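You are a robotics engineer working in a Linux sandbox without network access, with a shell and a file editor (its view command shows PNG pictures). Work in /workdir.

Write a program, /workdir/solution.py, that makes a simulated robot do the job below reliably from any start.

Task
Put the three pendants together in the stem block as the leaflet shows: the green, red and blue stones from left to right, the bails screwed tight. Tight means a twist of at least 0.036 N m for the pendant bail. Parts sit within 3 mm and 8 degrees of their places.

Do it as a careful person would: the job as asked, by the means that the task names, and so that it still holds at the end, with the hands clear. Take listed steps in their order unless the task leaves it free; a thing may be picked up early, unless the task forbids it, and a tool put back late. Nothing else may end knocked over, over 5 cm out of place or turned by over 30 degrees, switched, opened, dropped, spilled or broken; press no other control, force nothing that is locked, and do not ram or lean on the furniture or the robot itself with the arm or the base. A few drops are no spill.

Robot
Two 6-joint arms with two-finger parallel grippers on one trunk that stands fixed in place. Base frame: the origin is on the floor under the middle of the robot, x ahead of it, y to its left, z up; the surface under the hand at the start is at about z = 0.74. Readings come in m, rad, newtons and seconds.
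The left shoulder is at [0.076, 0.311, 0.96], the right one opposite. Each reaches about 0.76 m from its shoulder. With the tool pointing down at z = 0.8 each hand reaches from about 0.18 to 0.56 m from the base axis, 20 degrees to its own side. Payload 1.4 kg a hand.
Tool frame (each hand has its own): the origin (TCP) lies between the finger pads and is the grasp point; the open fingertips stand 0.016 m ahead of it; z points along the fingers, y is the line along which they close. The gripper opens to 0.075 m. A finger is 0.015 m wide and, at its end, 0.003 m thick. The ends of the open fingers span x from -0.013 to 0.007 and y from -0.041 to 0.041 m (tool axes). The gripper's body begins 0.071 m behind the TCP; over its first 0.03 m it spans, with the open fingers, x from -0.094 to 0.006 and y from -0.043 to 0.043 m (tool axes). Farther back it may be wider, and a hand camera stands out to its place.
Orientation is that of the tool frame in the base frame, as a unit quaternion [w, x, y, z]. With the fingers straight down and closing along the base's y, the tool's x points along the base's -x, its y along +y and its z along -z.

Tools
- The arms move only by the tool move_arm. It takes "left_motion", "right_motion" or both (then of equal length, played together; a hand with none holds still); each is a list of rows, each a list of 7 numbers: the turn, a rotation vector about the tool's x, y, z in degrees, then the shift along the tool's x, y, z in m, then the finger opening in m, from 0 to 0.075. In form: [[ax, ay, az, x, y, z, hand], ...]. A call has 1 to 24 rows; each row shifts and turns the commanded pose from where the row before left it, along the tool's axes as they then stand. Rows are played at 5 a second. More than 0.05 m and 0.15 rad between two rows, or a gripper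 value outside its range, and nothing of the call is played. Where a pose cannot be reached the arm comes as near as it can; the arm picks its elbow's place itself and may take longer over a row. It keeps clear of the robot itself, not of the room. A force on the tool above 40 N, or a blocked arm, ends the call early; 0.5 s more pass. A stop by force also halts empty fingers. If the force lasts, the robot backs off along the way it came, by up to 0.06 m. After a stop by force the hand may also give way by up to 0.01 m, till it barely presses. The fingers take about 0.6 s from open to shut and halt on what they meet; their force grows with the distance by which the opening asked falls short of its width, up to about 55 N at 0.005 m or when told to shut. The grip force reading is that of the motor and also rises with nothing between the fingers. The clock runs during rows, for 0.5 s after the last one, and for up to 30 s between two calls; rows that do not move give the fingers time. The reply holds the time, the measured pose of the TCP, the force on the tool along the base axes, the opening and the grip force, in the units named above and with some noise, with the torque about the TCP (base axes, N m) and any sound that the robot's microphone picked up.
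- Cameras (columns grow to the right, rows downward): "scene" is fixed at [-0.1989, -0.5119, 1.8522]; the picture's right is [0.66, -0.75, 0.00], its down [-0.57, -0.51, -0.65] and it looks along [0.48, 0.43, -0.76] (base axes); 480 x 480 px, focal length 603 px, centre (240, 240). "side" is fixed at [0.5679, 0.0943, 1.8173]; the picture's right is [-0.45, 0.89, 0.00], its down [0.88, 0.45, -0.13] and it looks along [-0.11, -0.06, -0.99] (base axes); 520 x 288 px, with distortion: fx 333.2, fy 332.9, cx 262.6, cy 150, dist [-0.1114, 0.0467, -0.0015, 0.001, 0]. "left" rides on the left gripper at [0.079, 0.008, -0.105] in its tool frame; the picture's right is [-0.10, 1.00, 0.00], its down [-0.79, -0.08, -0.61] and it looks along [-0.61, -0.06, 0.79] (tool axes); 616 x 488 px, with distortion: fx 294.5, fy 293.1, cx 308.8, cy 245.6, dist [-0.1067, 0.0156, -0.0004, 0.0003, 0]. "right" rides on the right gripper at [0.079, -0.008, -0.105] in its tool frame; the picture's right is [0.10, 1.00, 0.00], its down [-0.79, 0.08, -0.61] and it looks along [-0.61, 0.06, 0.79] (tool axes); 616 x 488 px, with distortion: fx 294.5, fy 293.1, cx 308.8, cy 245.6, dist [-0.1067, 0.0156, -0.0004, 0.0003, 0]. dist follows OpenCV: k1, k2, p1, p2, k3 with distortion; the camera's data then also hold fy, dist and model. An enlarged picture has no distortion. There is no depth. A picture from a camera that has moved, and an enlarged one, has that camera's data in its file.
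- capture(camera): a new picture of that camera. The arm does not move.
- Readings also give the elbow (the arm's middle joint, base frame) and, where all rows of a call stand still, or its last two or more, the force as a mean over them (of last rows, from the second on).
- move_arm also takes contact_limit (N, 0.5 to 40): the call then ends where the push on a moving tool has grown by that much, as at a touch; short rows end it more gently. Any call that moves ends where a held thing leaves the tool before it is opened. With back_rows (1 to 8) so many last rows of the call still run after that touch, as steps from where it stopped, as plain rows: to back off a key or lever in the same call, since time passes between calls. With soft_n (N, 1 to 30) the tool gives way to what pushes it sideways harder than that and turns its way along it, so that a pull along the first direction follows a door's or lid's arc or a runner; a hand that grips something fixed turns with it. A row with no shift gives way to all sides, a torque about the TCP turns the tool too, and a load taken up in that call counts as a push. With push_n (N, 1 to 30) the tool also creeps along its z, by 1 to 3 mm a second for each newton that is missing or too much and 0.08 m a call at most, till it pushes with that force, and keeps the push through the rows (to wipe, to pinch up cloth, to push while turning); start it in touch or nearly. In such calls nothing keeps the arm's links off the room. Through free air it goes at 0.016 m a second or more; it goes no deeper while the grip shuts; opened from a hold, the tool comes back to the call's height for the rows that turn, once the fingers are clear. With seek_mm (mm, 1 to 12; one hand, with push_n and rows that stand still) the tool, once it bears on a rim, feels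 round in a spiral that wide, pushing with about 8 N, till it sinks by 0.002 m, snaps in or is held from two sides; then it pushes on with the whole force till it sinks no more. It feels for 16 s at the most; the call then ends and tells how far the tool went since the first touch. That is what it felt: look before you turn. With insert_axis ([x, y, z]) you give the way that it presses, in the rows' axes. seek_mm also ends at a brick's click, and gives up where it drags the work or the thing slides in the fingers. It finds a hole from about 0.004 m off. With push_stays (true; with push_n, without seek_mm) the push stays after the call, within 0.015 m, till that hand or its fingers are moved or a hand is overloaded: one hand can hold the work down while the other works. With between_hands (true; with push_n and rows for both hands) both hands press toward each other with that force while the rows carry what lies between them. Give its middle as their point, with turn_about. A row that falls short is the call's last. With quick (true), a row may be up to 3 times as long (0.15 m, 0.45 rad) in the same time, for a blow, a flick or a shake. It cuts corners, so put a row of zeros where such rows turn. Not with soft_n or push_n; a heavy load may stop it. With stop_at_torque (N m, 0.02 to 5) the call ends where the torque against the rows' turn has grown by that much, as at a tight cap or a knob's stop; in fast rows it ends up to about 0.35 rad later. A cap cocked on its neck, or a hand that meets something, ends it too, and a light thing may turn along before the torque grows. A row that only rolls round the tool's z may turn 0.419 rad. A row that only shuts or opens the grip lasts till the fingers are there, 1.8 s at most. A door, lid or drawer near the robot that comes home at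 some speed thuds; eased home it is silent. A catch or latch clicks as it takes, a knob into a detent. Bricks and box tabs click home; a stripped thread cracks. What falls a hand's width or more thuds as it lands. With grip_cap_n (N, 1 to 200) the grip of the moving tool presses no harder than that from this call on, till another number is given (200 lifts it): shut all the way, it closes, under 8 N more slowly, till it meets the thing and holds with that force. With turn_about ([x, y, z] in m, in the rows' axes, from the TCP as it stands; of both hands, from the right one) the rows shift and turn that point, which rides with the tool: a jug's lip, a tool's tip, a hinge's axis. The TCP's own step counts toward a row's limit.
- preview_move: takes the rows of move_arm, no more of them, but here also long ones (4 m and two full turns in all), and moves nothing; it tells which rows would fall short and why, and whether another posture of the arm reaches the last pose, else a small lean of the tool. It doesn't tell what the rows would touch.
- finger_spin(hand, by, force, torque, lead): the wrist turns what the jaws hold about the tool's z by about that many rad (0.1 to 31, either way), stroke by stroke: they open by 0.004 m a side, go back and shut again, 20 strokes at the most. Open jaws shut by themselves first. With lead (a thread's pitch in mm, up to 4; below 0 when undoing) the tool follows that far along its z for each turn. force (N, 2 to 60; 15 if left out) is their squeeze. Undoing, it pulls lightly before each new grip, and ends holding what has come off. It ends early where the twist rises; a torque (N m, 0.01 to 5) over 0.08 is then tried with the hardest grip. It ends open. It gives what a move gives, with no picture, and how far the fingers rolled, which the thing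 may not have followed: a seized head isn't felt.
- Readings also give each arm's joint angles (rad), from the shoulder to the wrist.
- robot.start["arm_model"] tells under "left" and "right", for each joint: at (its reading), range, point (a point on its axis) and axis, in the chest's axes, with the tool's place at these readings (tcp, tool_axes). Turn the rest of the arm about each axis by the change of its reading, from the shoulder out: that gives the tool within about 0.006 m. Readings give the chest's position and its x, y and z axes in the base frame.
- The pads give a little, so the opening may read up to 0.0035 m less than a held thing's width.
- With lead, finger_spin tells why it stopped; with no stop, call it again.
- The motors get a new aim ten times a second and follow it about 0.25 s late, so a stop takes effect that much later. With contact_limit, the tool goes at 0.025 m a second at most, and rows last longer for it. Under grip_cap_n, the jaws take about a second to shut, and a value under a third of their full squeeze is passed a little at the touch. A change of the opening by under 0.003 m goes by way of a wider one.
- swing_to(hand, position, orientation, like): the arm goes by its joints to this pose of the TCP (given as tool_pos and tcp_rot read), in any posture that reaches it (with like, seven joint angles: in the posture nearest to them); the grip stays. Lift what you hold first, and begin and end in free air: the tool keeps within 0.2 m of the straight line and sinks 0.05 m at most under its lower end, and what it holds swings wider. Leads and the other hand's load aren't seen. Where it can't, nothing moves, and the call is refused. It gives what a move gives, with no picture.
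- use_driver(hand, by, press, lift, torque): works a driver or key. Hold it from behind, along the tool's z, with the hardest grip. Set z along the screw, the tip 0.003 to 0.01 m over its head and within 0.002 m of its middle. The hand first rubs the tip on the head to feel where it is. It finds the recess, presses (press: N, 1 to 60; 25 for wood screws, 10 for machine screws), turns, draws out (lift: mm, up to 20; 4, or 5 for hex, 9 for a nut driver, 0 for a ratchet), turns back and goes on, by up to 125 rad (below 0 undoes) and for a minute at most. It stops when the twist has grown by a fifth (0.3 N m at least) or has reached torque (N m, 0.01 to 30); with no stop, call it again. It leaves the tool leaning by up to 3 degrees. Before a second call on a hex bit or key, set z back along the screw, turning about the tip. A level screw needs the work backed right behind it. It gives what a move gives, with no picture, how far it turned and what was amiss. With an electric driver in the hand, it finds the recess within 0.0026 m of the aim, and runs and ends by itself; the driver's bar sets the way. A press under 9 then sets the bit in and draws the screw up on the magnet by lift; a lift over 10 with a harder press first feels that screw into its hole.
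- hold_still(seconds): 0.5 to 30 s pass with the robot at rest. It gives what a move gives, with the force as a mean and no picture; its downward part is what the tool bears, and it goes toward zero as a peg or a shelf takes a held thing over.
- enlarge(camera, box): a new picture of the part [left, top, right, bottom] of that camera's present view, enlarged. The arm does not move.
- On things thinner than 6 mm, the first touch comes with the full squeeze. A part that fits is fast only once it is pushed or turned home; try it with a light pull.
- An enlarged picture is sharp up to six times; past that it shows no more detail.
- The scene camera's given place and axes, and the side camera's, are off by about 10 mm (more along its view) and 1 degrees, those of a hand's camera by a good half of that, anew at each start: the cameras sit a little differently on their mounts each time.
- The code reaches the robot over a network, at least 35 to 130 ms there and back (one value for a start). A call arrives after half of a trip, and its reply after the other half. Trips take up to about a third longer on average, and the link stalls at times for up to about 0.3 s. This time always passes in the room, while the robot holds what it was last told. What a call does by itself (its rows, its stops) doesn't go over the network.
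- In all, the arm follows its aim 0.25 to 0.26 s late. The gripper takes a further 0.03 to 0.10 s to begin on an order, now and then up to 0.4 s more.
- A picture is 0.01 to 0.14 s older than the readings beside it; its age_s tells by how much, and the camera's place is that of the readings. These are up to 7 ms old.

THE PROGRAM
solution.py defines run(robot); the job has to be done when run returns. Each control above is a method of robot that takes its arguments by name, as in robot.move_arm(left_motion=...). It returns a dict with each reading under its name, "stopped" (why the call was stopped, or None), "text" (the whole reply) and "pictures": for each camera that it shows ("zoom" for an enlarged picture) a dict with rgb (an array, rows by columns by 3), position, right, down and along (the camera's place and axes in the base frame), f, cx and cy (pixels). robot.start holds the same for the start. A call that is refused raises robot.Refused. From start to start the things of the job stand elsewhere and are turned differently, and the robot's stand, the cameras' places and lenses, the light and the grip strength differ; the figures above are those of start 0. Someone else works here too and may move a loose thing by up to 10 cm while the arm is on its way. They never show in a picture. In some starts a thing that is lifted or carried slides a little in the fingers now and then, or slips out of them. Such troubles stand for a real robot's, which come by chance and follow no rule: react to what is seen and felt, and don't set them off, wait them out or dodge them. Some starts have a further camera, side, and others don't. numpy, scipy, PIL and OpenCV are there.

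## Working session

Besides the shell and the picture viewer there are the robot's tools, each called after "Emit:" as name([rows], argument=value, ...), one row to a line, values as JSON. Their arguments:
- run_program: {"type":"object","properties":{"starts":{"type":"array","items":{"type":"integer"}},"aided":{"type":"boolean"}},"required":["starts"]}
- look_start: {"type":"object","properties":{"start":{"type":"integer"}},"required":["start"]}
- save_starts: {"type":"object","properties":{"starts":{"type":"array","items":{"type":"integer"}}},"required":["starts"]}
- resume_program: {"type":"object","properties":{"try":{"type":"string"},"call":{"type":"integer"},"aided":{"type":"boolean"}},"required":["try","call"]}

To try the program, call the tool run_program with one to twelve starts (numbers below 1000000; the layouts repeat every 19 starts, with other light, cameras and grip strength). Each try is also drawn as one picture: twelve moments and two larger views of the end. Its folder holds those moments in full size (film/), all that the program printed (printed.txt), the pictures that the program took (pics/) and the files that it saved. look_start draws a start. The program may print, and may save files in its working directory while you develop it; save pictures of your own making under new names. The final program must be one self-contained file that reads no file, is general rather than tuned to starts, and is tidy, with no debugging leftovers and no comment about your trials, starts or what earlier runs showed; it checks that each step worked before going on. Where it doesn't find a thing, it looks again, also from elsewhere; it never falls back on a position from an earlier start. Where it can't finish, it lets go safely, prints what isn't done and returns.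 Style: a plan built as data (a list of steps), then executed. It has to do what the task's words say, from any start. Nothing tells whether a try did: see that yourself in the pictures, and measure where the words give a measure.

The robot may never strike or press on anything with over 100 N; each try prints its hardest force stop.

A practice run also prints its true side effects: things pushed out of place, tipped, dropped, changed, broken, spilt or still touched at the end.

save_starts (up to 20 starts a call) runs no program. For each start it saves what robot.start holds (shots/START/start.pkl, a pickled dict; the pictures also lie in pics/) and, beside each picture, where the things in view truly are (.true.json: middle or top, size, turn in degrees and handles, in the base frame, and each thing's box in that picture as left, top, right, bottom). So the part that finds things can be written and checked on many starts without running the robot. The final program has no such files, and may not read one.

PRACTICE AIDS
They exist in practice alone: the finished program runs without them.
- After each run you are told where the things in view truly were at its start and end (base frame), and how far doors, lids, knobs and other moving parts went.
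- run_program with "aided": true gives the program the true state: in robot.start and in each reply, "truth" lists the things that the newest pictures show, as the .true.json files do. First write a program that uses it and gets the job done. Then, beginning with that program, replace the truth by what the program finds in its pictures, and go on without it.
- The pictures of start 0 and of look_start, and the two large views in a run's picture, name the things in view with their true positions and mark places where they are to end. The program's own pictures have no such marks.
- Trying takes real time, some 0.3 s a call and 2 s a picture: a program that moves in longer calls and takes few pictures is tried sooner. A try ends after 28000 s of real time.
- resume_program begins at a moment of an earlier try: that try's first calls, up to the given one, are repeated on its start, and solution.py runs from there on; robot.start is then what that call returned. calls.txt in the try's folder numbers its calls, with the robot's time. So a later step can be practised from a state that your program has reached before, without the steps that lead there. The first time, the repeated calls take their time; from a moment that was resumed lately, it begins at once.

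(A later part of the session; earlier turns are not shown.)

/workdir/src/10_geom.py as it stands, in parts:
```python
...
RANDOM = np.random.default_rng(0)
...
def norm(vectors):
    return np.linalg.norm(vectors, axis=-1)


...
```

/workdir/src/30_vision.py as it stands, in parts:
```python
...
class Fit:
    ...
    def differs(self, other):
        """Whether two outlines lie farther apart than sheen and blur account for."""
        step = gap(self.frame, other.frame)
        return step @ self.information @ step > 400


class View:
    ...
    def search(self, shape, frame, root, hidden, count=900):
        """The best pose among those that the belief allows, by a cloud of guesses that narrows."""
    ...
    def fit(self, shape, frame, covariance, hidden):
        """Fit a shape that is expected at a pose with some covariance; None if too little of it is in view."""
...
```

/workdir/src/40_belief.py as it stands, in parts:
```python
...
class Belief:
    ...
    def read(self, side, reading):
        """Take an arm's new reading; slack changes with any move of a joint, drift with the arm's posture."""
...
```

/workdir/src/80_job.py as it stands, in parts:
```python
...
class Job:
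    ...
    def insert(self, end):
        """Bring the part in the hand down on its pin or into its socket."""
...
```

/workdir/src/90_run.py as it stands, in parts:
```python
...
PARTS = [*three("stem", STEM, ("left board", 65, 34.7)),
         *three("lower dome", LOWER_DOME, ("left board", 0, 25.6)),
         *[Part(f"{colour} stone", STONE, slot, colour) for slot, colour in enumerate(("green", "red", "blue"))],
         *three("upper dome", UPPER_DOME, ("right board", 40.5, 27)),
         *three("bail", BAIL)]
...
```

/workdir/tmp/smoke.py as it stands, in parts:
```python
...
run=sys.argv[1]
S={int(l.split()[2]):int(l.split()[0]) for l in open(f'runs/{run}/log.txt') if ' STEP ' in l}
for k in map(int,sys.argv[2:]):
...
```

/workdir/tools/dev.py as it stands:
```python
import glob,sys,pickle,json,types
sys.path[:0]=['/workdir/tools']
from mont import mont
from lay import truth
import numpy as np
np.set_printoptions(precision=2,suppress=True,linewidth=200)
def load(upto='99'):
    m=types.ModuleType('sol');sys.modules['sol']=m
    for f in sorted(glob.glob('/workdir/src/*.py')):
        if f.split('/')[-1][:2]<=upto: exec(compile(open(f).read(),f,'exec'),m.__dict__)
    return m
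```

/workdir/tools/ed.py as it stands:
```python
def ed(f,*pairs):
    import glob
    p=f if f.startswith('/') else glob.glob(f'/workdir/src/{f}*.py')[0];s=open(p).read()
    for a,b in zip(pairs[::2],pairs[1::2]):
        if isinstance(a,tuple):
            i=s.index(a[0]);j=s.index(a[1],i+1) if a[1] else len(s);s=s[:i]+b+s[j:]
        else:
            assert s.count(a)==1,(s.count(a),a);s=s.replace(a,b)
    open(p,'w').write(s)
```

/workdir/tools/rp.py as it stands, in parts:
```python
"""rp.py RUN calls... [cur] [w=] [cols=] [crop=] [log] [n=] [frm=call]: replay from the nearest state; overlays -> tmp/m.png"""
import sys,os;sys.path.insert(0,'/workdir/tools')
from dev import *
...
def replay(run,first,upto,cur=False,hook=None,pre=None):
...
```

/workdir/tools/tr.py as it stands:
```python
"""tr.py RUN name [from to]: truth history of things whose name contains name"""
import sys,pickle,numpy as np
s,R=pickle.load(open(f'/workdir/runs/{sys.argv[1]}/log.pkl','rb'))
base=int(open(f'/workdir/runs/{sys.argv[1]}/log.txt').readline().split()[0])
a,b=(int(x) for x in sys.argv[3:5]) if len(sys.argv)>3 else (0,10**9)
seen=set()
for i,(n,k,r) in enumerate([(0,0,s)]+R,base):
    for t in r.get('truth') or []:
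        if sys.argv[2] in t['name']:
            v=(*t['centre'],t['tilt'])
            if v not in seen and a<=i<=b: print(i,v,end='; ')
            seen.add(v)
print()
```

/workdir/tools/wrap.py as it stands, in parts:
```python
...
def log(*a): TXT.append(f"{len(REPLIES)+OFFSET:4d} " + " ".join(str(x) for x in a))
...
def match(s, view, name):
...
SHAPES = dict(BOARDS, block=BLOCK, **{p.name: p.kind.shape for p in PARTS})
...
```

```bash
cd /workdir && python - <<'E'
import pickle,numpy as np
for run,a,b in (('028_start107',158,215),):
    s,R=pickle.load(open(f'/workdir/runs/{run}/log.pkl','rb'))
    for i in range(a,b):
        n,k,r=R[i-1];T=r['truth']
        st=[t for t in T if t['name']=='pendant stem' and t['centre'][0]<.4];bl=[t for t in T if 'block' in t['name']]
        if st and n!='enlarge' and st[0]['centre'][2]<.79: print(i,st[0]['centre'],'yaw',st[0]['yaw'],'tilt',st[0]['tilt'],bl[0]['centre'],bl[0]['yaw'],r.get('left_force'))
print([ (t['name'],t['size']) for t in s['truth']][:3])
E
python tools/rp.py 028_start107 151 160 163 169 172 188 w=600
```

```text
161 [0.322, 0.079, 0.785] yaw -4.0 tilt 0 [0.317, 0.008, 0.75] -94.0 [-0.6, 0.0, 0.1]
162 [0.323, 0.078, 0.785] yaw -4.0 tilt 0 [0.317, 0.008, 0.75] -94.0 [0.4, -0.2, 2.0]
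164 [0.324, 0.079, 0.786] yaw -4.0 tilt 2 [0.317, 0.008, 0.75] -94.0 [-2.5, 3.1, 1.2]
165 [0.325, 0.078, 0.786] yaw -4.0 tilt 2 [0.317, 0.008, 0.75] -94.0 [0.2, -0.7, 1.5]
166 [0.325, 0.078, 0.786] yaw -4.0 tilt 3 [0.317, 0.008, 0.75] -94.0 [1.2, 0.0, 1.7]
167 [0.323, 0.079, 0.787] yaw -4.0 tilt 3 [0.317, 0.008, 0.75] -94.0 [1.4, -1.0, 0.5]
168 [0.322, 0.079, 0.783] yaw -4.0 tilt 2 [0.317, 0.008, 0.75] -94.0 [0.7, 0.6, 2.3]
170 [0.321, 0.079, 0.78] yaw -4.0 tilt 2 [0.317, 0.008, 0.75] -94.0 [4.0, -2.3, -0.4]
171 [0.322, 0.078, 0.779] yaw -4.0 tilt 2 [0.317, 0.008, 0.75] -94.0 [0.1, -0.2, 1.9]
176 [0.323, 0.076, 0.784] yaw -4.0 tilt 0 [0.317, 0.008, 0.75] -94.0 [-1.8, 1.4, 0.7]
177 [0.323, 0.077, 0.784] yaw -4.0 tilt 0 [0.317, 0.008, 0.75] -94.0 [-0.2, -0.2, 1.3]
179 [0.325, 0.078, 0.785] yaw -4.0 tilt 2 [0.317, 0.008, 0.75] -94.0 [1.3, -0.3, 2.3]
180 [0.324, 0.078, 0.785] yaw -4.0 tilt 2 [0.317, 0.008, 0.75] -94.0 [0.0, 0.3, 3.5]
181 [0.324, 0.078, 0.785] yaw -4.0 tilt 2 [0.317, 0.008, 0.75] -94.0 [1.0, -0.6, 3.3]
182 [0.324, 0.078, 0.785] yaw -4.0 tilt 2 [0.317, 0.008, 0.75] -94.0 [1.8, -1.3, 3.6]
183 [0.325, 0.078, 0.785] yaw -4.0 tilt 2 [0.317, 0.008, 0.75] -94.0 [0.6, -0.3, 3.9]
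184 [0.325, 0.078, 0.785] yaw -4.0 tilt 2 [0.317, 0.008, 0.75] -94.0 [1.6, 0.0, 6.7]
186 [0.322, 0.078, 0.778] yaw -4.0 tilt 1 [0.317, 0.008, 0.75] -94.0 [1.3, -0.7, -0.8]
187 [0.322, 0.078, 0.777] yaw -4.0 tilt 1 [0.317, 0.008, 0.75] -94.0 [0.4, -0.2, 1.2]
189 [0.322, 0.078, 0.782] yaw -4.0 tilt 1 [0.317, 0.008, 0.75] -94.0 [0.1, 0.5, -1.8]
192 [0.323, 0.077, 0.783] yaw -4.0 tilt 1 [0.317, 0.008, 0.75] -94.0 [-1.0, -0.1, 3.6]
193 [0.323, 0.078, 0.777] yaw -4.0 tilt 1 [0.317, 0.008, 0.75] -94.0 [0.1, -0.2, 0.9]
194 [0.326, 0.076, 0.785] yaw -4.0 tilt 1 [0.317, 0.008, 0.75] -94.0 [2.1, -0.5, 4.6]
195 [0.323, 0.078, 0.779] yaw -4.0 tilt 1 [0.317, 0.008, 0.75] -94.0 [0.2, 0.4, 0.6]
196 [0.323, 0.077, 0.777] yaw -4.0 tilt 2 [0.317, 0.008, 0.75] -94.0 [-1.7, 0.4, 1.5]
198 [0.326, 0.075, 0.785] yaw -4.0 tilt 1 [0.317, 0.008, 0.75] -94.0 [2.5, -0.8, 4.2]
199 [0.323, 0.078, 0.778] yaw -4.0 tilt 2 [0.317, 0.008, 0.75] -94.0 [0.1, -0.7, 0.8]
200 [0.326, 0.076, 0.785] yaw -4.0 tilt 1 [0.317, 0.008, 0.75] -94.0 [0.4, -0.4, 4.8]
201 [0.326, 0.076, 0.785] yaw -4.0 tilt 1 [0.317, 0.008, 0.75] -94.0 [2.6, -1.6, 3.9]
202 [0.323, 0.078, 0.779] yaw -4.0 tilt 2 [0.317, 0.008, 0.75] -94.0 [-0.7, 0.5, 1.2]
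203 [0.323, 0.078, 0.774] yaw -4.0 tilt 2 [0.317, 0.008, 0.75] -94.0 [0.0, 1.3, 3.3]
204 [0.323, 0.078, 0.774] yaw -4.0 tilt 2 [0.317, 0.008, 0.75] -94.0 [0.2, 1.2, 5.7]
206 [0.323, 0.078, 0.774] yaw -4.0 tilt 2 [0.317, 0.008, 0.75] -94.0 [3.8, -1.7, 2.9]
207 [0.323, 0.078, 0.774] yaw -3.0 tilt 2 [0.317, 0.008, 0.75] -94.0 [2.6, -0.8, 4.9]
209 [0.323, 0.078, 0.78] yaw -4.0 tilt 2 [0.317, 0.008, 0.75] -94.0 [1.0, -0.6, -1.9]
210 [0.325, 0.076, 0.786] yaw -4.0 tilt 1 [0.317, 0.008, 0.75] -94.0 [4.0, -2.3, -0.8]
212 [0.323, 0.076, 0.785] yaw -4.0 tilt 1 [0.317, 0.008, 0.75] -94.0 [0.8, -0.2, 4.9]
213 [0.322, 0.075, 0.785] yaw -3.0 tilt 1 [0.317, 0.008, 0.75] -94.0 [2.7, -1.7, 5.1]
214 [0.323, 0.075, 0.785] yaw -3.0 tilt 2 [0.317, 0.008, 0.75] -94.0 [0.1, 0.4, 6.7]
[('stem block', [0.22, 0.055, 0.02]), ('pendant stem', [0.012, 0.012, 0.05]), ('pierced dome', [0.04, 0.04, 0.009])]
diverged at 154
```

View /workdir/tmp/m.png

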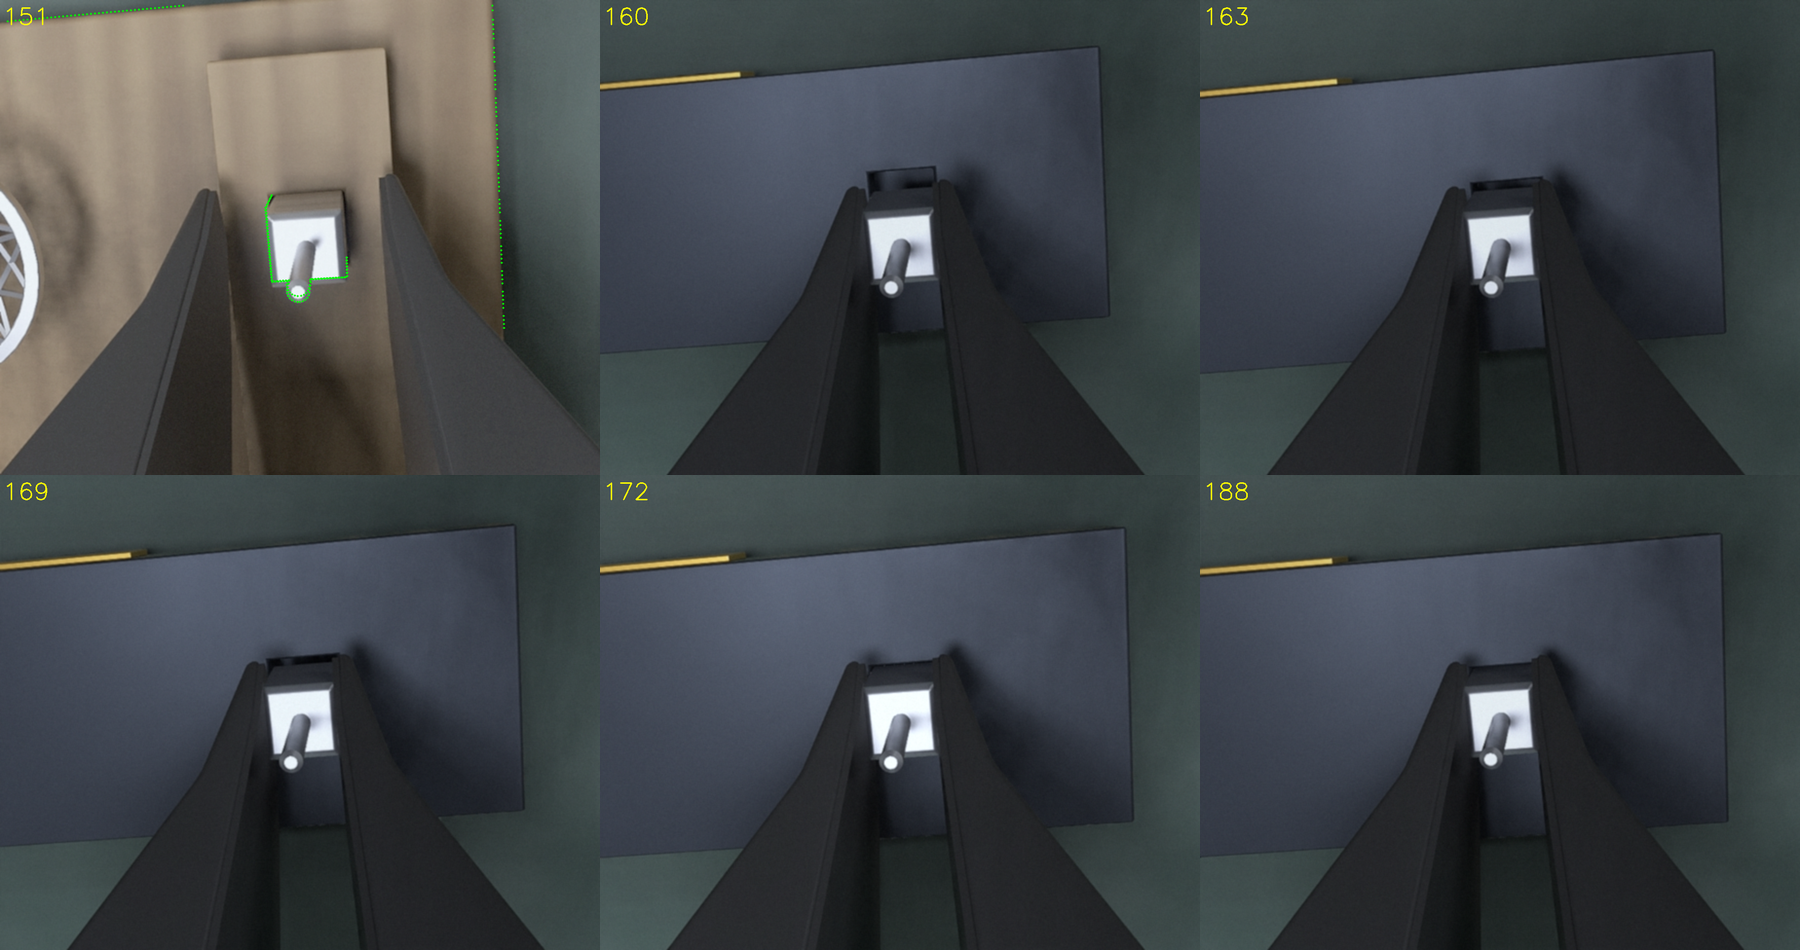

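```bash
cd /workdir && cat > tools/sk.py <<'E'
"""sk.py BATCH [kinds]: for each mount step, true height above seat (mm) / force after each sink call"""
import sys,pickle,glob,re,numpy as np
SEAT={'stem':.774,'lower dome':.779,'stone':.783,'upper dome':.788,'bail':.808}
for d in sorted(glob.glob(f'/workdir/runs/{sys.argv[1]}*')):
    s,R=pickle.load(open(d+'/log.pkl','rb'));base=int(open(d+'/log.txt').readline().split()[0]);out=[];kind=None;sd=False
    for l in open(d+'/log.txt'):
        w=l.split()
        if len(w)<2: continue
        if w[1]=='STEP':
            kind=next((k for k in SEAT if 'fit the' in l and k in l and (len(sys.argv)<3 or any(a in k for a in sys.argv[2:]))),None);slot=int(w[2])%3
            if kind: out.append(f'|{w[2]}:')
        if w[1]=='SETDOWN': sd=True
        if w[1]=='mouth': sd=False
        if kind and w[1]=='sink' and not sd:
            r=R[int(w[0])-base-1][2];T=r['truth'];b=[t for t in T if 'block' in t['name']][0];y=np.radians(b['yaw']);c=np.array(b['centre'][:2])+(slot-1)*.07*np.array([np.cos(y),np.sin(y)])
            own=[t for t in T if kind.split()[-1] in t['name'] and 'block' not in t['name'] and np.linalg.norm(t['centre'][:2]-c)<.02]
            if own: out.append(('/' if float(w[2])<=7 and out[-1][-1]!=':' else '')+f"{(max(t['centre'][2] for t in own)-SEAT[kind])*1e3:.0f}({float(w[-1][:-1]):.0f})")
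    print(d[-3:],' '.join(out).replace(' /','/'))
E
python tools/sk.py 028 stem | cut -c1-260; python tools/sk.py 028 dome stone | cut -c1-300; python tools/sk.py 028 bail | cut -c1-120
```

```text
106 |3: 7(1) 3(0) 0(3) |4: 7(1) 3(0) 0(3) |5: 7(2) 4(1) 0(2)
107 |3: 9(2)/5(2)/11(7)/3(1)/0(3) 0(6)/0(5)/11(12)/11(8)/0(6)/0(6)/11(11)/11(9)/11(13)/11(11)/11(12)/11(10) |3: |3: |3:
108 |3: 11(3) 5(2) 2(2) |4: 10(3) 5(2) 0(2) |5: 9(4) 3(1) 0(2)
109 |3: 6(2) 3(2) 0(4) |4: 10(2)/6(2)/7(2) 2(0) 0(4) |5: 10(3) 9(4)/4(1)
110 |3: 7(1) 3(2) 0(4) |4: 10(2) 4(2) 0(2) |5: 9(2) 4(1) 0(2)
111 |3: 9(2) 4(2) 0(3) |4: 10(2) 3(1) 0(2) |5: 9(3) 4(2) 0(1)
112 |3: 10(2) 4(2) 0(4) |4: 10(2) 4(1) 0(3) |5: 10(2) 5(2) 0(4)
113 |3: 9(2) 3(1) 0(3) |4: 10(3) 3(1) 0(3) |5: 10(2) 10(4)/3(0)
117 |3: 11(4)/8(2)/8(2)/3(2)/11(7)/3(1)/0(3)/0(4)/0(3)/0(4)/0(9)/0(10)/0(6)/0(5)/0(5)/0(5) |3: 7(1) 2(0) 0(4) |4: 9(3)/3(-0) |5: 10(3) 9(5)/3(1)
118 |3: 10(2) 3(1) 0(4) |4: 9(2) 4(1) 0(2) |5: 9(2) 3(1) 0(2)
120 |3: 9(2) 3(1) 0(4) |4: 8(2) 4(2) 0(3) |5: 10(2) 10(4)/4(1)
121 |3: 8(1) 2(2) 0(5) |4: 5(1) 2(2) 0(4) |5: 11(3) 10(3)/4(2)
106 |6: 20(2) 16(1) 12(1) 7(0) 3(1) |7: 21(1) 16(1) 11(2) 7(1) 1(1) |8: 20(1) 15(1) 11(1) 6(2) 1(2) |9: 18(1) 14(1) 10(1) 4(1) |10: 18(1) 13(1) 9(1) 5(1) |11: 18(1) 14(0) 9(0) 5(2) |12: 6(1) 4(2) |13: 4(1) 4(1) |14: 5(1) 3(1)
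107 
108 |6: 22(1) 17(1) 12(1) 8(0) 3(2) |7: 18(1) 14(1) 9(1) 5(2) 1(2) |8: 21(2) 16(1) 11(1) 7(1) 2(2) |9: 18(0) 14(2) 10(2) 5(2) |10: 19(1) 15(1) 12(2) 7(1) |11: 19(1) 15(2) 10(1) 5(3) |12: 9(4)/2(2) 2(3) |13: 4(2) 1(1) |14: 5(1) 4(1)
109 |6: 21(0) 16(1) 12(2) 8(1) 3(1) |7: 21(1) 17(1) 12(1) 6(1) 2(1) |8: 21(0) 16(1) 12(1) 7(1) 3(2) |9: 18(2) 15(1) 10(1) 5(1) |10: 18(2) 14(1) 10(1) 5(2) |11: 17(0) 13(1) 9(1) 6(1) |12: 4(0) 3(3) |13: 4(1) 4(3) |14: 5(1) 3(2)
110 |6: 22(0) 16(1) 11(1) 6(1) 1(1) |7: 20(2) 15(1) 10(1) 7(1) 3(1) |8: 22(1) 15(1) 12(2) 8(1) 3(1) |9: 17(2) 12(1) 7(1) 3(2) |10: 19(1) 13(1) 9(-0) 4(1) |11: 17(2) 13(1) 8(1) 3(1) |12: 5(1) 4(2) |13: 4(1) 3(1) |14: 4(1)
111 |6: 20(1) 17(1) 12(0) 8(1) 3(1) |7: 21(1) 17(2) 11(2) 7(1) 2(1) |8: |8: 20(1) 15(2) 12(1) 7(1) 2(2) |9: 19(1) 15(2) 10(2) 6(1) |10: |10: 18(1) 14(0) 9(0) 4(1) |11: 18(1) 15(1) 9(0) 4(1) |12: 6(2) 4(2) |13: 1(1) 1(2) |14: 5(2) 5(3)
112 |6: 21(2) 16(0) 11(1) 6(1) 1(2) |7: 22(1) 18(1) 12(0) 7(1) 4(1) |8: 20(1) 16(1) 11(1) 7(1) 3(1) |9: 19(1) 14(2) 10(2) 6(2) |10: 19(1) 14(0) 10(1) 6(0) |11: 18(2) 14(1) 9(1) 4(1) |12: 5(1) 3(1) |13: 5(2) 4(1) |14: 5(0) 4(2)
113 |6: 21(2) 17(1) 12(1) 7(1) 1(1) |7: 21(2) 17(-0) 12(1) 7(1) 2(1) |8: 23(1) 17(2) 13(1) 9(1) 3(1) |9: 18(1) 14(2) 9(1) 5(2) |10: 18(1) 14(2) 10(2) 5(1) |11: 20(1) 15(2) 12(2) 6(0) |12: 3(2) 1(2) |13: 4(1) 3(0) |14: 3(1)
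117 |6: 19(1) 15(2) 11(0) 6(1) 2(2) |7: 20(1) 16(2) 11(2) 6(1) 2(2) |8: 21(2) 16(2) 12(1) 7(2) 1(2) |9: 18(1) 13(2) 9(1) 5(1) |10: 19(1) 15(1) 10(1) 7(2) |11: 17(2) 12(2) 7(2) 5(2) |12: 2(2) 2(2) |13: 5(1) 1(1) |14: 7(2) 3(2)
118 |6: 23(1) 18(0) 12(1) 8(1) 2(1) |7: 21(1) 17(2) 12(0) 6(2) 2(1) |8: 19(0) 15(1) 11(1) 6(2) 1(1) |9: 18(1) 14(1) 11(2) 7(0) |10: 18(2) 15(1) 10(0) 5(1) |11: 19(1) 14(1) 12(1) 7(1) |12: 6(2) 3(1) |13: 4(1) 3(0) |14: 5(2) 5(3)
120 |6: 22(2) 16(1) 12(1) 7(1) 1(1) |7: 19(1) 15(1) 11(2) 6(1) 2(1) |8: |8: 21(2) 16(2) 12(2) 7(2) 2(1) |9: 18(2) 14(2) 8(1) 5(1) |10: 20(1) 15(1) 10(0) 5(1) |11: 18(2) 15(1) 10(1) 7(0) |12: 4(1) 3(2) |13: 6(2) 5(3) |14: 4(1) 2(2)
121 |6: 21(2) 17(2) 13(2) 7(2) 3(1) |7: 21(1) 16(1) 12(1) 8(2) 4(1) |8: 19(2) 13(1) 8(2) 3(1) 1(2) |9: 17(2) 14(1) 10(1) 5(2) |10: 22(2)/19(2) 15(2) 12(2) 7(2) |11: 18(2) 14(2) 11(2) 5(0) |12: 5(1) 2(1) |13: 2(1) 1(2) |14: 1(1) 1(2)
106 |15: 0(3) 0(3) |16: 0(2) 0(2) |17: 0(3) 0(3)/0(2) 0(3)
107 
108 |15: 0(2)/0(2) |16: 0(2) 0(4)/0(3)/1(5)/-5(1) -8(1)/-3(2) -6(1)/-6(2) -7(0)/-3(1) -5(1)/-5(1) -7(1) |16: |16: |16:
109 |15: 1(2) 0(2) |16: 1(1) 0(2) |17: 0(2)/0(2)
110 |15: 0(3) 0(3)/0(3) 0(4) |16: 0(3) 0(3)/9(7) |16: |16: |16:
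111 |15: 0(2) 0(2) |16: 0(2) |17: 0(4) 0(4)
112 |15: 0(3) 0(3) |16: 2(2) 0(3) |17: 3(4)/0(2) 0(3)/10(7)/3(4)/5(5)/4(3)/5(3)/4(3) |17: |17: |17:
113 |15: 0(1) |16: 0(1) 0(2)/0(3) 0(2) |17: 0(3)
117 |15: 0(1) 0(2) |16: 0(1) |17: 0(3)/9(5)/2(3)/0(3) 0(3)
118 |15: 0(1) 0(2) |16: 2(2)/1(3) 1(2)/1(2) 1(3)/2(1)/4(3)/2(4)/3(4)/4(3) |16: 1(1) 0(3) |17: 0(2) 0(2)
120 |15: 0(3) 0(3)/4(5) |15: |15: |15:
121 |15: 0(2) 0(3)/10(5)/9(7)/5(4)/4(3)/4(3) 3(4)/4(2)/3(3) 3(4) |15: |15: |15:
```

```bash
cd /workdir && W=150 tools/lg 028_start118 596 668 'board|fit block|stroke|travel|glide|upper dome' | sed -E "s/ in \('(left|right)', 'tool'\)//; s/ Tz.*//; s/middle bail//; s/stems.*//" | grep -v 'fit' | head -50; python tools/rp.py 028_start118 601 606 614 617 627 638 raw w=500 crop=.7
```

```text
 596 =  in None [415.3 -249.4 746.6] axis [-86.8 2.2] yaw -94.4
 599 =  in None [416.1 -249.3 746.2] axis [-87. 2.6] yaw -93.9
 601 grip r (0, 20) -> 11.5 22.1
 601 =  before [8. 1. 8.4] axis [42.8 9.2] yaw -50.9
 603 =  [7.2 0.6 8.3] axis [42.3 8.6] yaw -50.8
 607 =  [8. 1. 8.4] axis [42.8 9.2] yaw -50.9
 607 mouth off [1.7 -1.7 33.1] [1.2 0.5 0.1] true-believed [0.9 -1.7 -0.5] tilt 10 
 609 =  [-4.6 -0.4 1.] axis [34.4 10.3] yaw -46.9
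 609 mouth off [9. -9.1 9.2] [-4.3 -7.4 -0.1] true-believed [-10. 7.9 3.6] tilt 10 
 612 =  [7.3 0.7 8.3] axis [42.6 8.9] yaw -50.8
 612 mouth off [-9.2 7.8 5.4] [3.4 7.2 0.1] true-believed [0.3 -0.6 0.4] tilt 15 
 615 sink 7.0 went [-2.7 -1.2 -4.7] F [0.0, -0.9, 2.3]
 617 =  [7.3 0.7 8.3] axis [43. 8.7] yaw -50.9
 617 PULL [-0.9 -1.1 6.6] [0.6 0.6 -0.2] True
 619 =  [7.3 0.6 8.3] axis [42.4 8.8] yaw -50.8
 619 PULL [-0.4 -0.3 9.5] [0.3 0.7 0.1] True
 622 =  [7.2 0.6 8.3] axis [43.2 7.9] yaw -51.0
 622 mouth off [3.7 0.5 12.7] [-1. 1.7 0.] true-believed [-0.8 0.6 -0.1] tilt 10 
 625 =  [7.3 0.7 8.3] axis [42.7 8.8] yaw -50.8
 625 mouth off [0.2 -0.7 2.8] [0.4 -0.9 0.] true-believed [0.2 0.5 -0.1] tilt 8 
 626 sink 7.0 went [-1.8 -0.6 -5.2] F [-0.4, -1.1, 2.6]
 627 sink 8.3 went [-1.9 -0.5 -5.3] F [-1.6, -0.8, 2.5]
 629 =  [7.3 0.6 8.3] axis [42.9 8.6] yaw -50.9
 629 PULL [-1.5 -2.1 3.9] [0.5 -0.7 0.1] True
 631 =  [7.2 0.7 8.3] axis [42.6 8.8] yaw -50.8
 631 PULL [-0.3 -0.5 8.9] [0.3 -0.3 0.2] True
 634 =  [7.3 0.6 8.3] axis [43.6 7.9] yaw -51.1
 634 mouth off [1. 0.4 11.7] [-0.4 1.3 0.1] true-believed [-0.2 -0.4 -0.] tilt 9 
 636 =  [7.2 0.6 8.3] axis [42.8 9.1] yaw -50.9
 636 mouth off [0.9 -0.2 2.9] [0.6 -1. 0.] true-believed [-0.6 -0. -0.1] tilt 8 
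 637 sink 7.0 went [-2.4 -0.5 -5.] F [-1.2, -0.5, 2.1]
 638 sink 8.4 went [-2.6 -0.6 -5.1] F [0.3, -0.6, 2.9]
 640 =  [7.2 0.6 8.3] axis [42.3 8.8] yaw -50.7
 640 PULL [-1.6 -2.4 5.5] [0.1 0.4 0.2] True
 642 =  [7.3 0.6 8.3] axis [43.6 8.7] yaw -51.1
 642 PULL [-1. -1.1 8.1] [-0.2 0.7 0.1] True
 645 =  [7.3 0.7 8.3] axis [42.7 8.7] yaw -50.8
 645 mouth off [0.6 -0.6 13.3] [-0.3 0.1 0.2] true-believed [-0. 0.5 -0.5] tilt 9 
 648 =  [7.3 0.7 8.3] axis [43.1 8.6] yaw -51.0
 648 mouth off [0.3 -0. 3.3] [-0.2 0.4 0.3] true-believed [0.3 -0.1 0.4] tilt 9 
 653 sink 7.0 went [-1.6 -0.6 -3.9] F [-0.9, -1.0, 1.4]
 655 =  [7.3 0.7 8.3] axis [43.7 7.9] yaw -51.1
 655 PULL [-1.1 -1.3 7.1] [-0.5 -0.1 1.] True
 657 =  [7.3 0.7 8.3] axis [43.2 8.9] yaw -51.0
 657 PULL [-2.8 -1.5 7.5] [-0.5 0.6 0.3] True
 660 =  [7.2 0.8 8.2] axis [41.5 8.7] yaw -50.5
 660 mouth off [-0.4 -0.4 11.8] [-0.7 -1.7 0.3] true-believed [-0.4 0.3 -1.] tilt 8 
 664 =  [7.4 0.8 8.3] axis [43.8 9.4] yaw -51.3
 664 mouth off [2. -0.1 3.2] [1.4 1.5 0.3] true-believed [-0.2 -0.4 -0.5] tilt 9 
 666 sink 7.0 went [-1. 1. -2.7] F [0.1, 0.0, 3.0]
```

View /workdir/tmp/m.png

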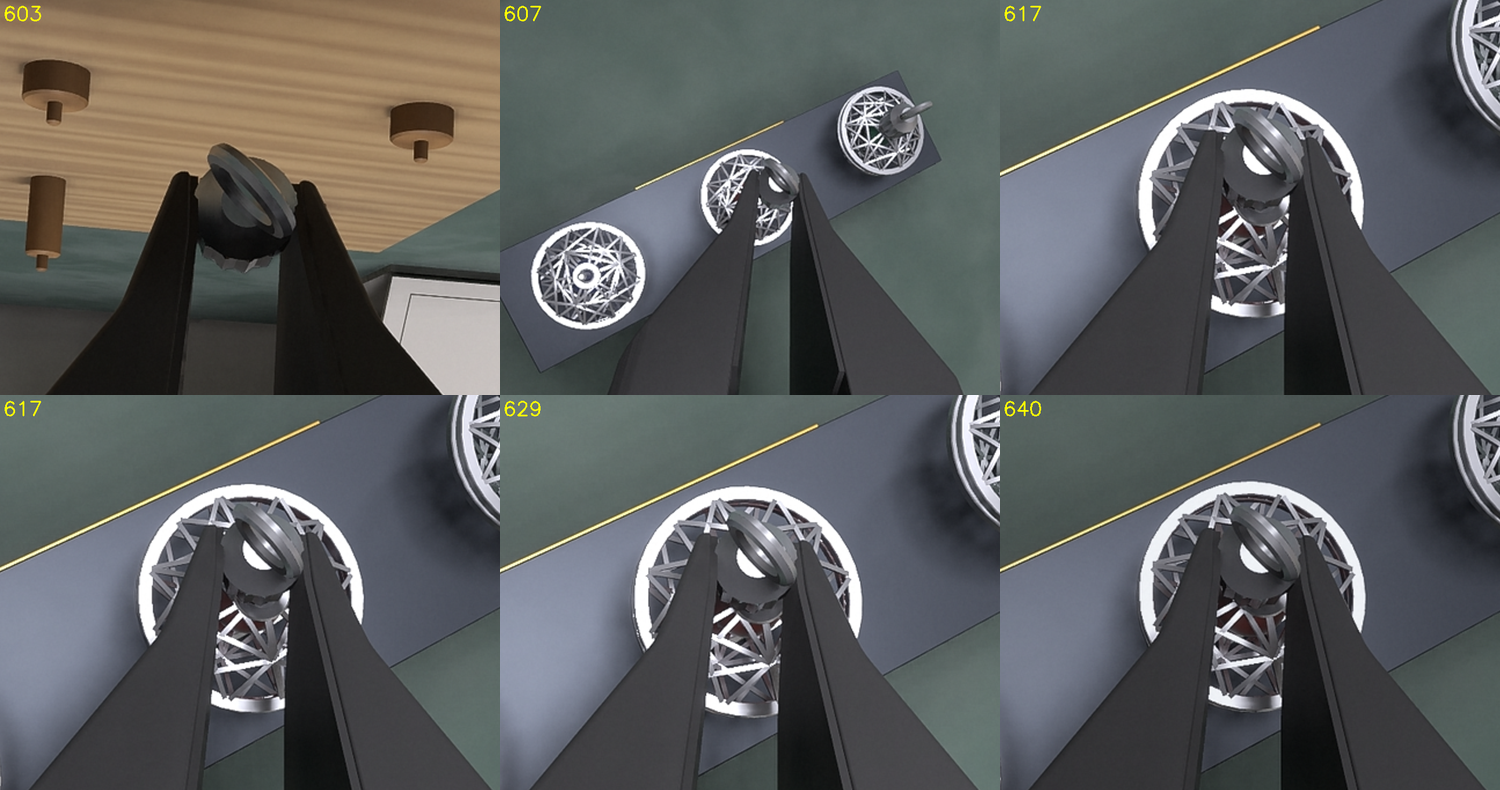

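```bash
cd /workdir && f() { W=130 tools/lg $1 $2 $3 'board|stroke' | sed -E "s/ in \('(left|right)', 'tool'\)//; s/stems.*//"; }; f 028_start111 333 334; f 028_start120 347 348; f 028_start111 461 462;  python tools/tr.py 028_start111 'red stone' 0 470; f 028_start109 968 981; python tools/rp.py 028_start111 334 w=700 out=a;  python tools/rp.py 028_start120 348 w=700 out=b; python -c "
from PIL import Image
a,b=Image.open('tmp/a.png'),Image.open('tmp/b.png');m=Image.new('RGB',(a.width*2,a.height));m.paste(a,(0,0));m.paste(b,(a.width,0));m.save('tmp/m.png')"
```

```text
 333 travel l [310.4 -90.3 854.2] tilt 15 miss [-0.5 -1. 0.] w 40.3
 334 fit right lower dome: sup 0.94 sur 0.5 d [0. 0. 0.1] [0.2 1. 0.2] 
 334 fit right stem: none
 334 fit block: sup 0.34 sur 1.3 d [-1.6 0.2 -0.3] [0.1 0.2 -0.1] REJ
 334 = right lower dome [-1.7 0. 15.7] axis [15. -0.1] yaw 164.4
 334 mouth off [0.6 1.1 35.] [-0.2 0. -0.2] true-believed [1.8 1. 0.4] tilt 180 
 334 TROUBLE the right stem is not where it was
 334 RECOVER
 334 SETDOWN
 347 travel l [299.3 -60.3 852.8] tilt 14 miss [1.2 -1.3 1.] w 39.2
 348 fit right lower dome: sup 0.88 sur 0.9 d [0.3 0.4 -0.1] [0.1 0.7 0.2] 
 348 fit right stem: none
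 348 fit block: sup 0.48 sur 1.8 d [-2.2 0.3 -0.2] [0.1 0.2 0.1] REJ
 348 = right lower dome [-0.6 0. 14.4] axis [15. -0.5] yaw 149.1
 348 mouth off [-0.6 1.3 34.3] [0.1 0.1 0.3] true-believed [2.1 0.3 -0.] tilt 180 
 348 TROUBLE the right stem is not where it was
 348 RECOVER
 348 SETDOWN
 461 travel l [385.9 58.9 798.2] tilt 15 miss [1.2 1.6 -0.] w 26.9
 462 fit red stone: sup 0.00 sur 0.0 d [0. 0. 0.] [0. 0. 0.] REJ
 462 fit red stone: sup 0.00 sur 0.0 d [0. 0. 0.] [0. 0. 0.] REJ
 462 fit red stone: sup 0.00 sur 0.0 d [0. 0. 0.] [0. 0. 0.] REJ
 462 fit block: sup 1.00 sur 0.7 d [-0.7 0.1 0.] [0. 0.1 -0.] 
 462 = red stone in None [386.6 61.3 746.4] axis [0. -0.1] yaw 0.0
 462 TROUBLE the red stone is not where it was
 462 RECOVER
0 (0.389, 0.06, 0.746, 0); 461 (0.426, 0.102, 0.746, 0); 
 968 glide l miss [-0.8 -1.8 -0.1] [-0.1 0.1 -0.1] z 60.6 F [1.9, -3.6, -1.1] Tz -0.03 w 30.6
 969 fit block: sup 1.00 sur 0.2 d [0.1 -0. 0.1] [-0. -0. -0.] 
 969 fit middle upper dome: sup 0.81 sur 0.6 d [-0.1 -0.3 0.2] [-0.1 0.1 -0.3] 
 969 fit middle upper dome: sup 0.76 sur 0.6 d [0.1 -0.3 -0.] [-0. 0.4 -1.8] 
 969 fit middle bail: sup 0.71 sur 1.1 d [-0.4 0.4 -1.5] [-1.3 -0.5 1.2] 
 969 = discover middle bail True [-0.1 -0.6 16.6] tilt 0.8 yaw -123
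 971 grip l (0, 20) -> 11.5 20.8
 972 glide l miss [-0.3 -0.2 -0.2] [0.1 -0.2 -0.7] z 60.7 F [3.0, -4.4, -0.4] Tz 0.15 w 11.5
 974 grip l (0.03,) -> 29.4 0.0
 975 glide l miss [-1. 0.3 0.4] [-0.1 0.1 0.] z 60.1 F [2.8, -3.9, -0.4] Tz -0.06 w 29.4
 976 fit block: sup 1.00 sur 0.1 d [0. -0. 0.1] [-0. -0. 0.] 
 976 fit middle upper dome: sup 0.82 sur 0.6 d [-0. -0.2 0.] [0.1 0. -0.] 
 976 fit middle upper dome: sup 0.79 sur 0.9 d [0.2 -0.2 -0.] [0.2 0.6 -2.6] 
 976 fit middle bail: sup 0.86 sur 1.6 d [-0.6 0.3 -1.] [-0.1 0.3 16.] 
 976 = discover middle bail True [-0. -0.6 16.7] tilt 0.6 yaw 10
 978 grip l (0, 20) -> 11.5 21.5
 979 !! move_arm stopped in row 11 (left hand): the held thing left the tool; the commanded pose is now the measured one t: 1679.0
 979 TROUBLE the left arm stopped: stopped in row 11 (left hand): the held thing left the tool; the commanded pose is now the meas
 979 RECOVER
 980 grip l (0.012,) -> 12.0 0.1
 981 glide l miss [-1.4 -0.1 -0.4] [-0.4 -0.2 -0.2] z 98.4 F [-1.5, 2.5, -1.1] Tz -0.01 w 12.0
```

View /workdir/tmp/m.png

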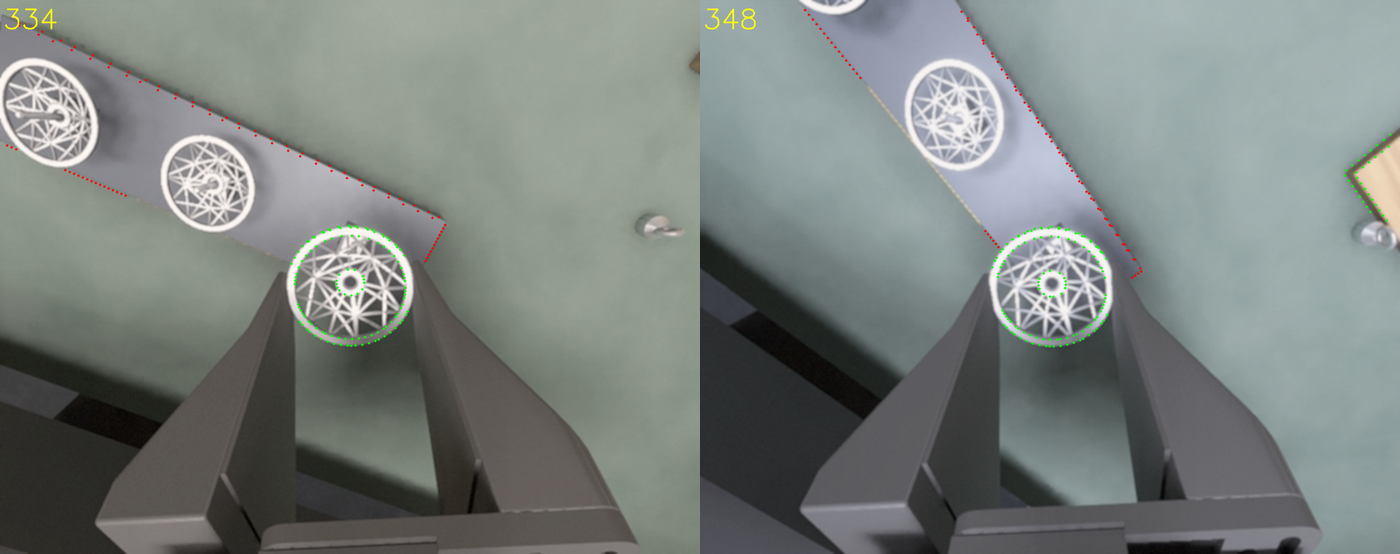

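```bash
cd /workdir && python - <<'E'
import sys;sys.path.insert(0,'tools')
from ed import ed
ed('10','RANDOM = np.random.default_rng(0)\n','')
ed('30','''        guesses = 1.4 * RANDOM.standard_normal((count, 6))
''','''        random = np.random.default_rng(0)
        guesses = 1.4 * random.standard_normal((count, 6))
''','+ RANDOM.standard_normal','+ random.standard_normal',
'''        guess = self.search(shape, frame, root, hidden)
        for reach in''','''        fits = []
        for sought in (shape, None, *[replace(shape, cue=None)] * (shape.cue is not None)):
            guess = self.search(sought, frame, root, hidden) if sought else np.zeros(6)
            fits += filter(None, [self.refine(shape, frame, root, guess, hidden)])
            if fits and fits[-1].merit > .88:
                break
        if "STAT" in globals(): STAT.append((shape, fits))
        return max(fits, key=lambda fit: fit.merit, default=None)

    def refine(self, shape, frame, root, guess, hidden):
        """Draw a guess onto the nearest edges."""
        for reach in''')
E
cat > tmp/multi.py <<'E'
import sys;sys.path.insert(0,'/workdir/tools')
from rp import *
import collections
for run in sys.argv[1:]:
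    S={}
    for l in open(f'runs/{run}/log.txt'):
        if ' STEP ' in l: S.setdefault(int(l.split()[2]),int(l.split()[0]))
    L={int(f.split('/')[-1][5:7]):int(f.split('_')[-1][:-4]) for f in sorted(glob.glob(f'runs/{run}/state*'),key=lambda f:-int(f.split('_')[-1][:-4]))}
    out=collections.defaultdict(list)
    for k in (3,5,8,11,14,17,19):
        if k not in S: continue
        def pre(m): m.STAT=[];m.STEPS=[k]
        m=replay(run,S[k]+1,S[k]+26,True,None,pre)
        for sh,f in m.STAT:
            nm=[n for n,v in m.SHAPES.items() if v is sh][0].replace('left ','').replace('right ','')
            if f: out[nm].append((f[0].merit,max(x.merit for x in f),int(np.argmax([x.merit for x in f])),f[0].differs(max(f,key=lambda x:x.merit))))
    print(run,*[f"{n}: n{len(v)} {np.mean([x[0] for x in v]):.2f}>{np.mean([x[1] for x in v]):.2f} gain>.1 {[sum(x[1]-x[0]>.1 and x[2]==j for x in v) for j in (1,2)]} rej {sum(x[0]<.5 for x in v)}>{sum(x[1]<.5 for x in v)} dif {sum(x[3] for x in v)};".replace('np.int64','') for n,v in out.items()],flush=True)
E
time (python tmp/multi.py 028_start111 028_start117 & python tmp/multi.py 028_start120 028_start109; wait)
```

```text
028_start120 stem: n18 0.88>0.90 gain>.1 [(1), (0)] rej 1>0 dif 0; left: n20 0.86>0.86 gain>.1 [(0), (0)] rej 2>2 dif 0; block: n16 0.88>0.91 gain>.1 [(1), (0)] rej 1>0 dif 0; right: n12 0.75>0.75 gain>.1 [(0), (0)] rej 2>2 dif 0; lower dome: n16 0.83>0.84 gain>.1 [(0), (0)] rej 0>0 dif 0; green stone: n10 0.89>0.89 gain>.1 [(0), (0)] rej 0>0 dif 0; upper dome: n16 0.84>0.84 gain>.1 [(0), (0)] rej 0>0 dif 0;
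028_start111 stem: n18 0.90>0.90 gain>.1 [(0), (0)] rej 0>0 dif 0; left: n18 0.84>0.84 gain>.1 [(0), (0)] rej 2>2 dif 0; block: n18 0.89>0.91 gain>.1 [(0), (1)] rej 1>0 dif 0; right: n14 0.78>0.78 gain>.1 [(0), (0)] rej 3>3 dif 0; lower dome: n14 0.82>0.82 gain>.1 [(0), (0)] rej 0>0 dif 0; green stone: n8 0.84>0.84 gain>.1 [(0), (0)] rej 0>0 dif 0; upper dome: n24 0.78>0.79 gain>.1 [(0), (0)] rej 1>1 dif 0; bail: n63 0.74>0.76 gain>.1 [(3), (0)] rej 6>1 dif 6;
028_start109 stem: n22 0.84>0.85 gain>.1 [(1), (0)] rej 0>0 dif 0; left: n14 0.86>0.86 gain>.1 [(0), (0)] rej 1>1 dif 0; block: n21 0.91>0.91 gain>.1 [(1), (0)] rej 0>0 dif 0; right: n16 0.79>0.79 gain>.1 [(0), (0)] rej 2>2 dif 0; lower dome: n18 0.85>0.85 gain>.1 [(0), (0)] rej 0>0 dif 0; green stone: n11 0.84>0.84 gain>.1 [(0), (0)] rej 0>0 dif 0; upper dome: n22 0.80>0.80 gain>.1 [(0), (0)] rej 0>0 dif 0; bail: n62 0.67>0.70 gain>.1 [(6), (0)] rej 10>5 dif 10;
028_start117 stem: n16 0.86>0.91 gain>.1 [(2), (0)] rej 1>0 dif 2; left: n16 0.78>0.80 gain>.1 [(0), (0)] rej 3>3 dif 0; block: n22 0.80>0.81 gain>.1 [(0), (1)] rej 2>1 dif 0; right: n13 0.81>0.83 gain>.1 [(1), (0)] rej 1>0 dif 0; lower dome: n19 0.81>0.82 gain>.1 [(1), (0)] rej 0>0 dif 0; green stone: n7 0.93>0.93 gain>.1 [(0), (0)] rej 0>0 dif 0; upper dome: n24 0.77>0.78 gain>.1 [(0), (0)] rej 0>0 dif 0; bail: n63 0.73>0.75 gain>.1 [(7), (0)] rej 10>6 dif 11;
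real	1m23.125s
user	2m35.566s
sys	0m0.752s
```

```bash
cd /workdir && sed -i '/"STAT" in globals/d' src/30_vision.py && python - <<'E'
import pickle,numpy as np,glob,re
s,R=pickle.load(open(f'/workdir/runs/028_start109/log.pkl','rb'))
for i in (972,978,979,980,981):
    n,k,r=R[i-1];print(i,r['left_gripper_width'],r['left_grip_force'],r['left_tool_pos'],[(t['centre'],t['yaw'],t['tilt']) for t in r['truth'] if 'bail' in t['name'] and abs(t['centre'][1]+.02)<.02])
print(R[978][2]['text'][:200])
for d in sorted(glob.glob('runs/02[68]*')):
    last=None;out=[]
    for l in open(d+'/log.txt'):
        m=re.match(r"\s*(\d+)\s+= (.*?) (before|in \('\w+', 'tool'\)) \[(.*?)\] axis \[(.*?)\]",l)
        if m:
            v=np.array(m[4].split()+m[5].split(),float)
            if m[3]=='before': last=v;k=0
            else:
                k+=1
                if k<5 and (np.linalg.norm((v-last)[:3])>2.2 or np.abs(v-last)[3:].max()>6): out.append(f"{m[1]} {m[2].split()[-1]}#{k} {(v-last).round().astype(int).tolist()}")
    print(d[-3:],*out)
E
```

```text
972 0.0115 18.3 [0.2898, -0.0297, 0.8155] [([0.289, -0.023, 0.806], -169.0, 0)]
978 0.0115 21.5 [0.2891, -0.0251, 0.8126] [([0.289, -0.022, 0.805], -166.0, 0)]
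979 0.0 26.8 [0.2908, -0.0352, 0.8173] [([0.286, -0.018, 0.805], -166.0, 6)]
980 0.012 0.1 [0.2908, -0.0357, 0.8175] [([0.289, -0.019, 0.805], -166.0, 4)]
981 0.012 0.0 [0.2926, -0.0353, 0.8524] [([0.289, -0.023, 0.805], -166.0, 0)]
t: 1679.0
left_tool_pos: [0.2908, -0.0352, 0.8173]
left_tcp_rot: [0.021, 0.638, 0.77, -0.004]
left_force: [-3.9, 4.1, -0.4]
left_torque: [-0.09, -0.02, -0.04]
left_gripper_width: 0.0
left_grip_force: 
100
103
104
105
114 188 stem#1 [2, 0, 5, 7, -2] 194 stem#3 [1, 1, 7, 7, 1] 200 stem#4 [3, 0, 6, 4, -3] 501 stone#3 [0, -1, 1, -23, 0] 504 stone#4 [0, -1, 1, -23, 0]
115
106 609 bail#3 [2, 0, 1, -2, 0]
107
108
109 688 bail#4 [4, 0, 1, -12, -10]
110
111
112 619 bail#4 [-3, 0, -4, 5, 0]
113 701 bail#1 [0, 0, 0, 17, 0]
117
118 582 bail#4 [2, 0, 1, 2, -2] 609 bail#3 [-13, -1, -7, -8, 1]
120
121
```

```bash
cd /workdir && cat > tools/sw.py <<'E'
"""sw.py BATCH: per tighten step, bail-stem turn of the last strokes (held / after release), max tilt, max lift"""
import sys,pickle,glob,numpy as np
for d in sorted(glob.glob(f'/workdir/runs/{sys.argv[1]}*')):
    s,R=pickle.load(open(d+'/log.pkl','rb'));L=open(d+'/log.txt').read().split('\n');base=int(L[0].split()[0]);S={}
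    for l in L:
        if ' STEP ' in l: S.setdefault(int(l.split()[2]),int(l.split()[0]))
    for k in (18,19,20):
        if k not in S: continue
        out=[];last=None;tilt=lift=0;n0=0
        for i in range(S[k],S.get(k+1,base+len(R))):
            n,a,r=R[i-base];T=r['truth'];b=[t for t in T if 'block' in t['name']][0];y=np.radians(b['yaw']);c=np.array(b['centre'][:2])+(k%3-1)*.07*np.array([np.cos(y),np.sin(y)])
            g=lambda nm:[t for t in T if nm in t['name'] and np.linalg.norm(t['centre'][:2]-c)<.03]
            if not g('bail') or not g('pendant stem'): continue
            rel=g('bail')[0]['yaw']-g('pendant stem')[0]['yaw'];tilt=max(tilt,g('bail')[0]['tilt']);lift=max(lift,g('pendant stem')[0]['centre'][2]-.774)
            if a.get('quick'):
                side='left' if 'left_motion' in a else 'right';shut=a[side+'_motion'][0][6]<.01;n0+=shut
                if last is not None: out.append((' ' if shut else '/')+f"{(rel-last+180)%360-180:.0f}"+('!' if r['stopped'] else ''))
                last=rel
        print(d[-3:],k,n0,''.join(out[-8:]),'tilt',tilt,'lift',round(lift*1e3))
E
python tools/sw.py 028
```

```text
106 18 19  -132/-1 -44/1 -10/0 0!/0 tilt 1 lift 2
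106 19 19  -131/0 -49/0 -1/0 -2/0 tilt 1 lift 1
106 20 18  -136/-1 -128/-1 -24/0 -9/0 tilt 2 lift 1
109 18 19  -129/0 -26/0 -1/0 0!/0 tilt 2 lift 2
109 19 20 /-1 -44/0 -3! -1/0 -1/0 tilt 6 lift 2
109 20 19  -135/-1 -22/0 -3/-1 -1/0 tilt 2 lift 1
111 18 19  -132/0 -47/0 -5/1 0!/0 tilt 2 lift 1
111 19 19  -131/-1 -50/0 -4/0 -2/1 tilt 2 lift 1
111 20 19  -130/0 -38/0 -2/0 -1/0 tilt 2 lift 1
113 18 19  -132/1 -65/0 -3/1 -1!/-1 tilt 1 lift 1
113 19 19  -128/0 -31/-1 -1/0 -1/-1 tilt 3 lift 2
113 20 19  -130/-1 -43/0 -5/0 -1/1 tilt 2 lift 3
117 18 19  -132/0 -51/0 0/-1 0!/0 tilt 2 lift 1
117 19 19  -131/0 -45/-1 -4/1 -2/1 tilt 2 lift 1
117 20 0  tilt 75 lift 0
118 18 19  -123/0 -42/0 -9/-1 0!/0 tilt 1 lift 1
118 19 18  -139/0 -131/-1 -10/0 -4!/0 tilt 1 lift 2
118 20 19  -128/0 -34/0 -1/0 -2/1 tilt 1 lift 1
```

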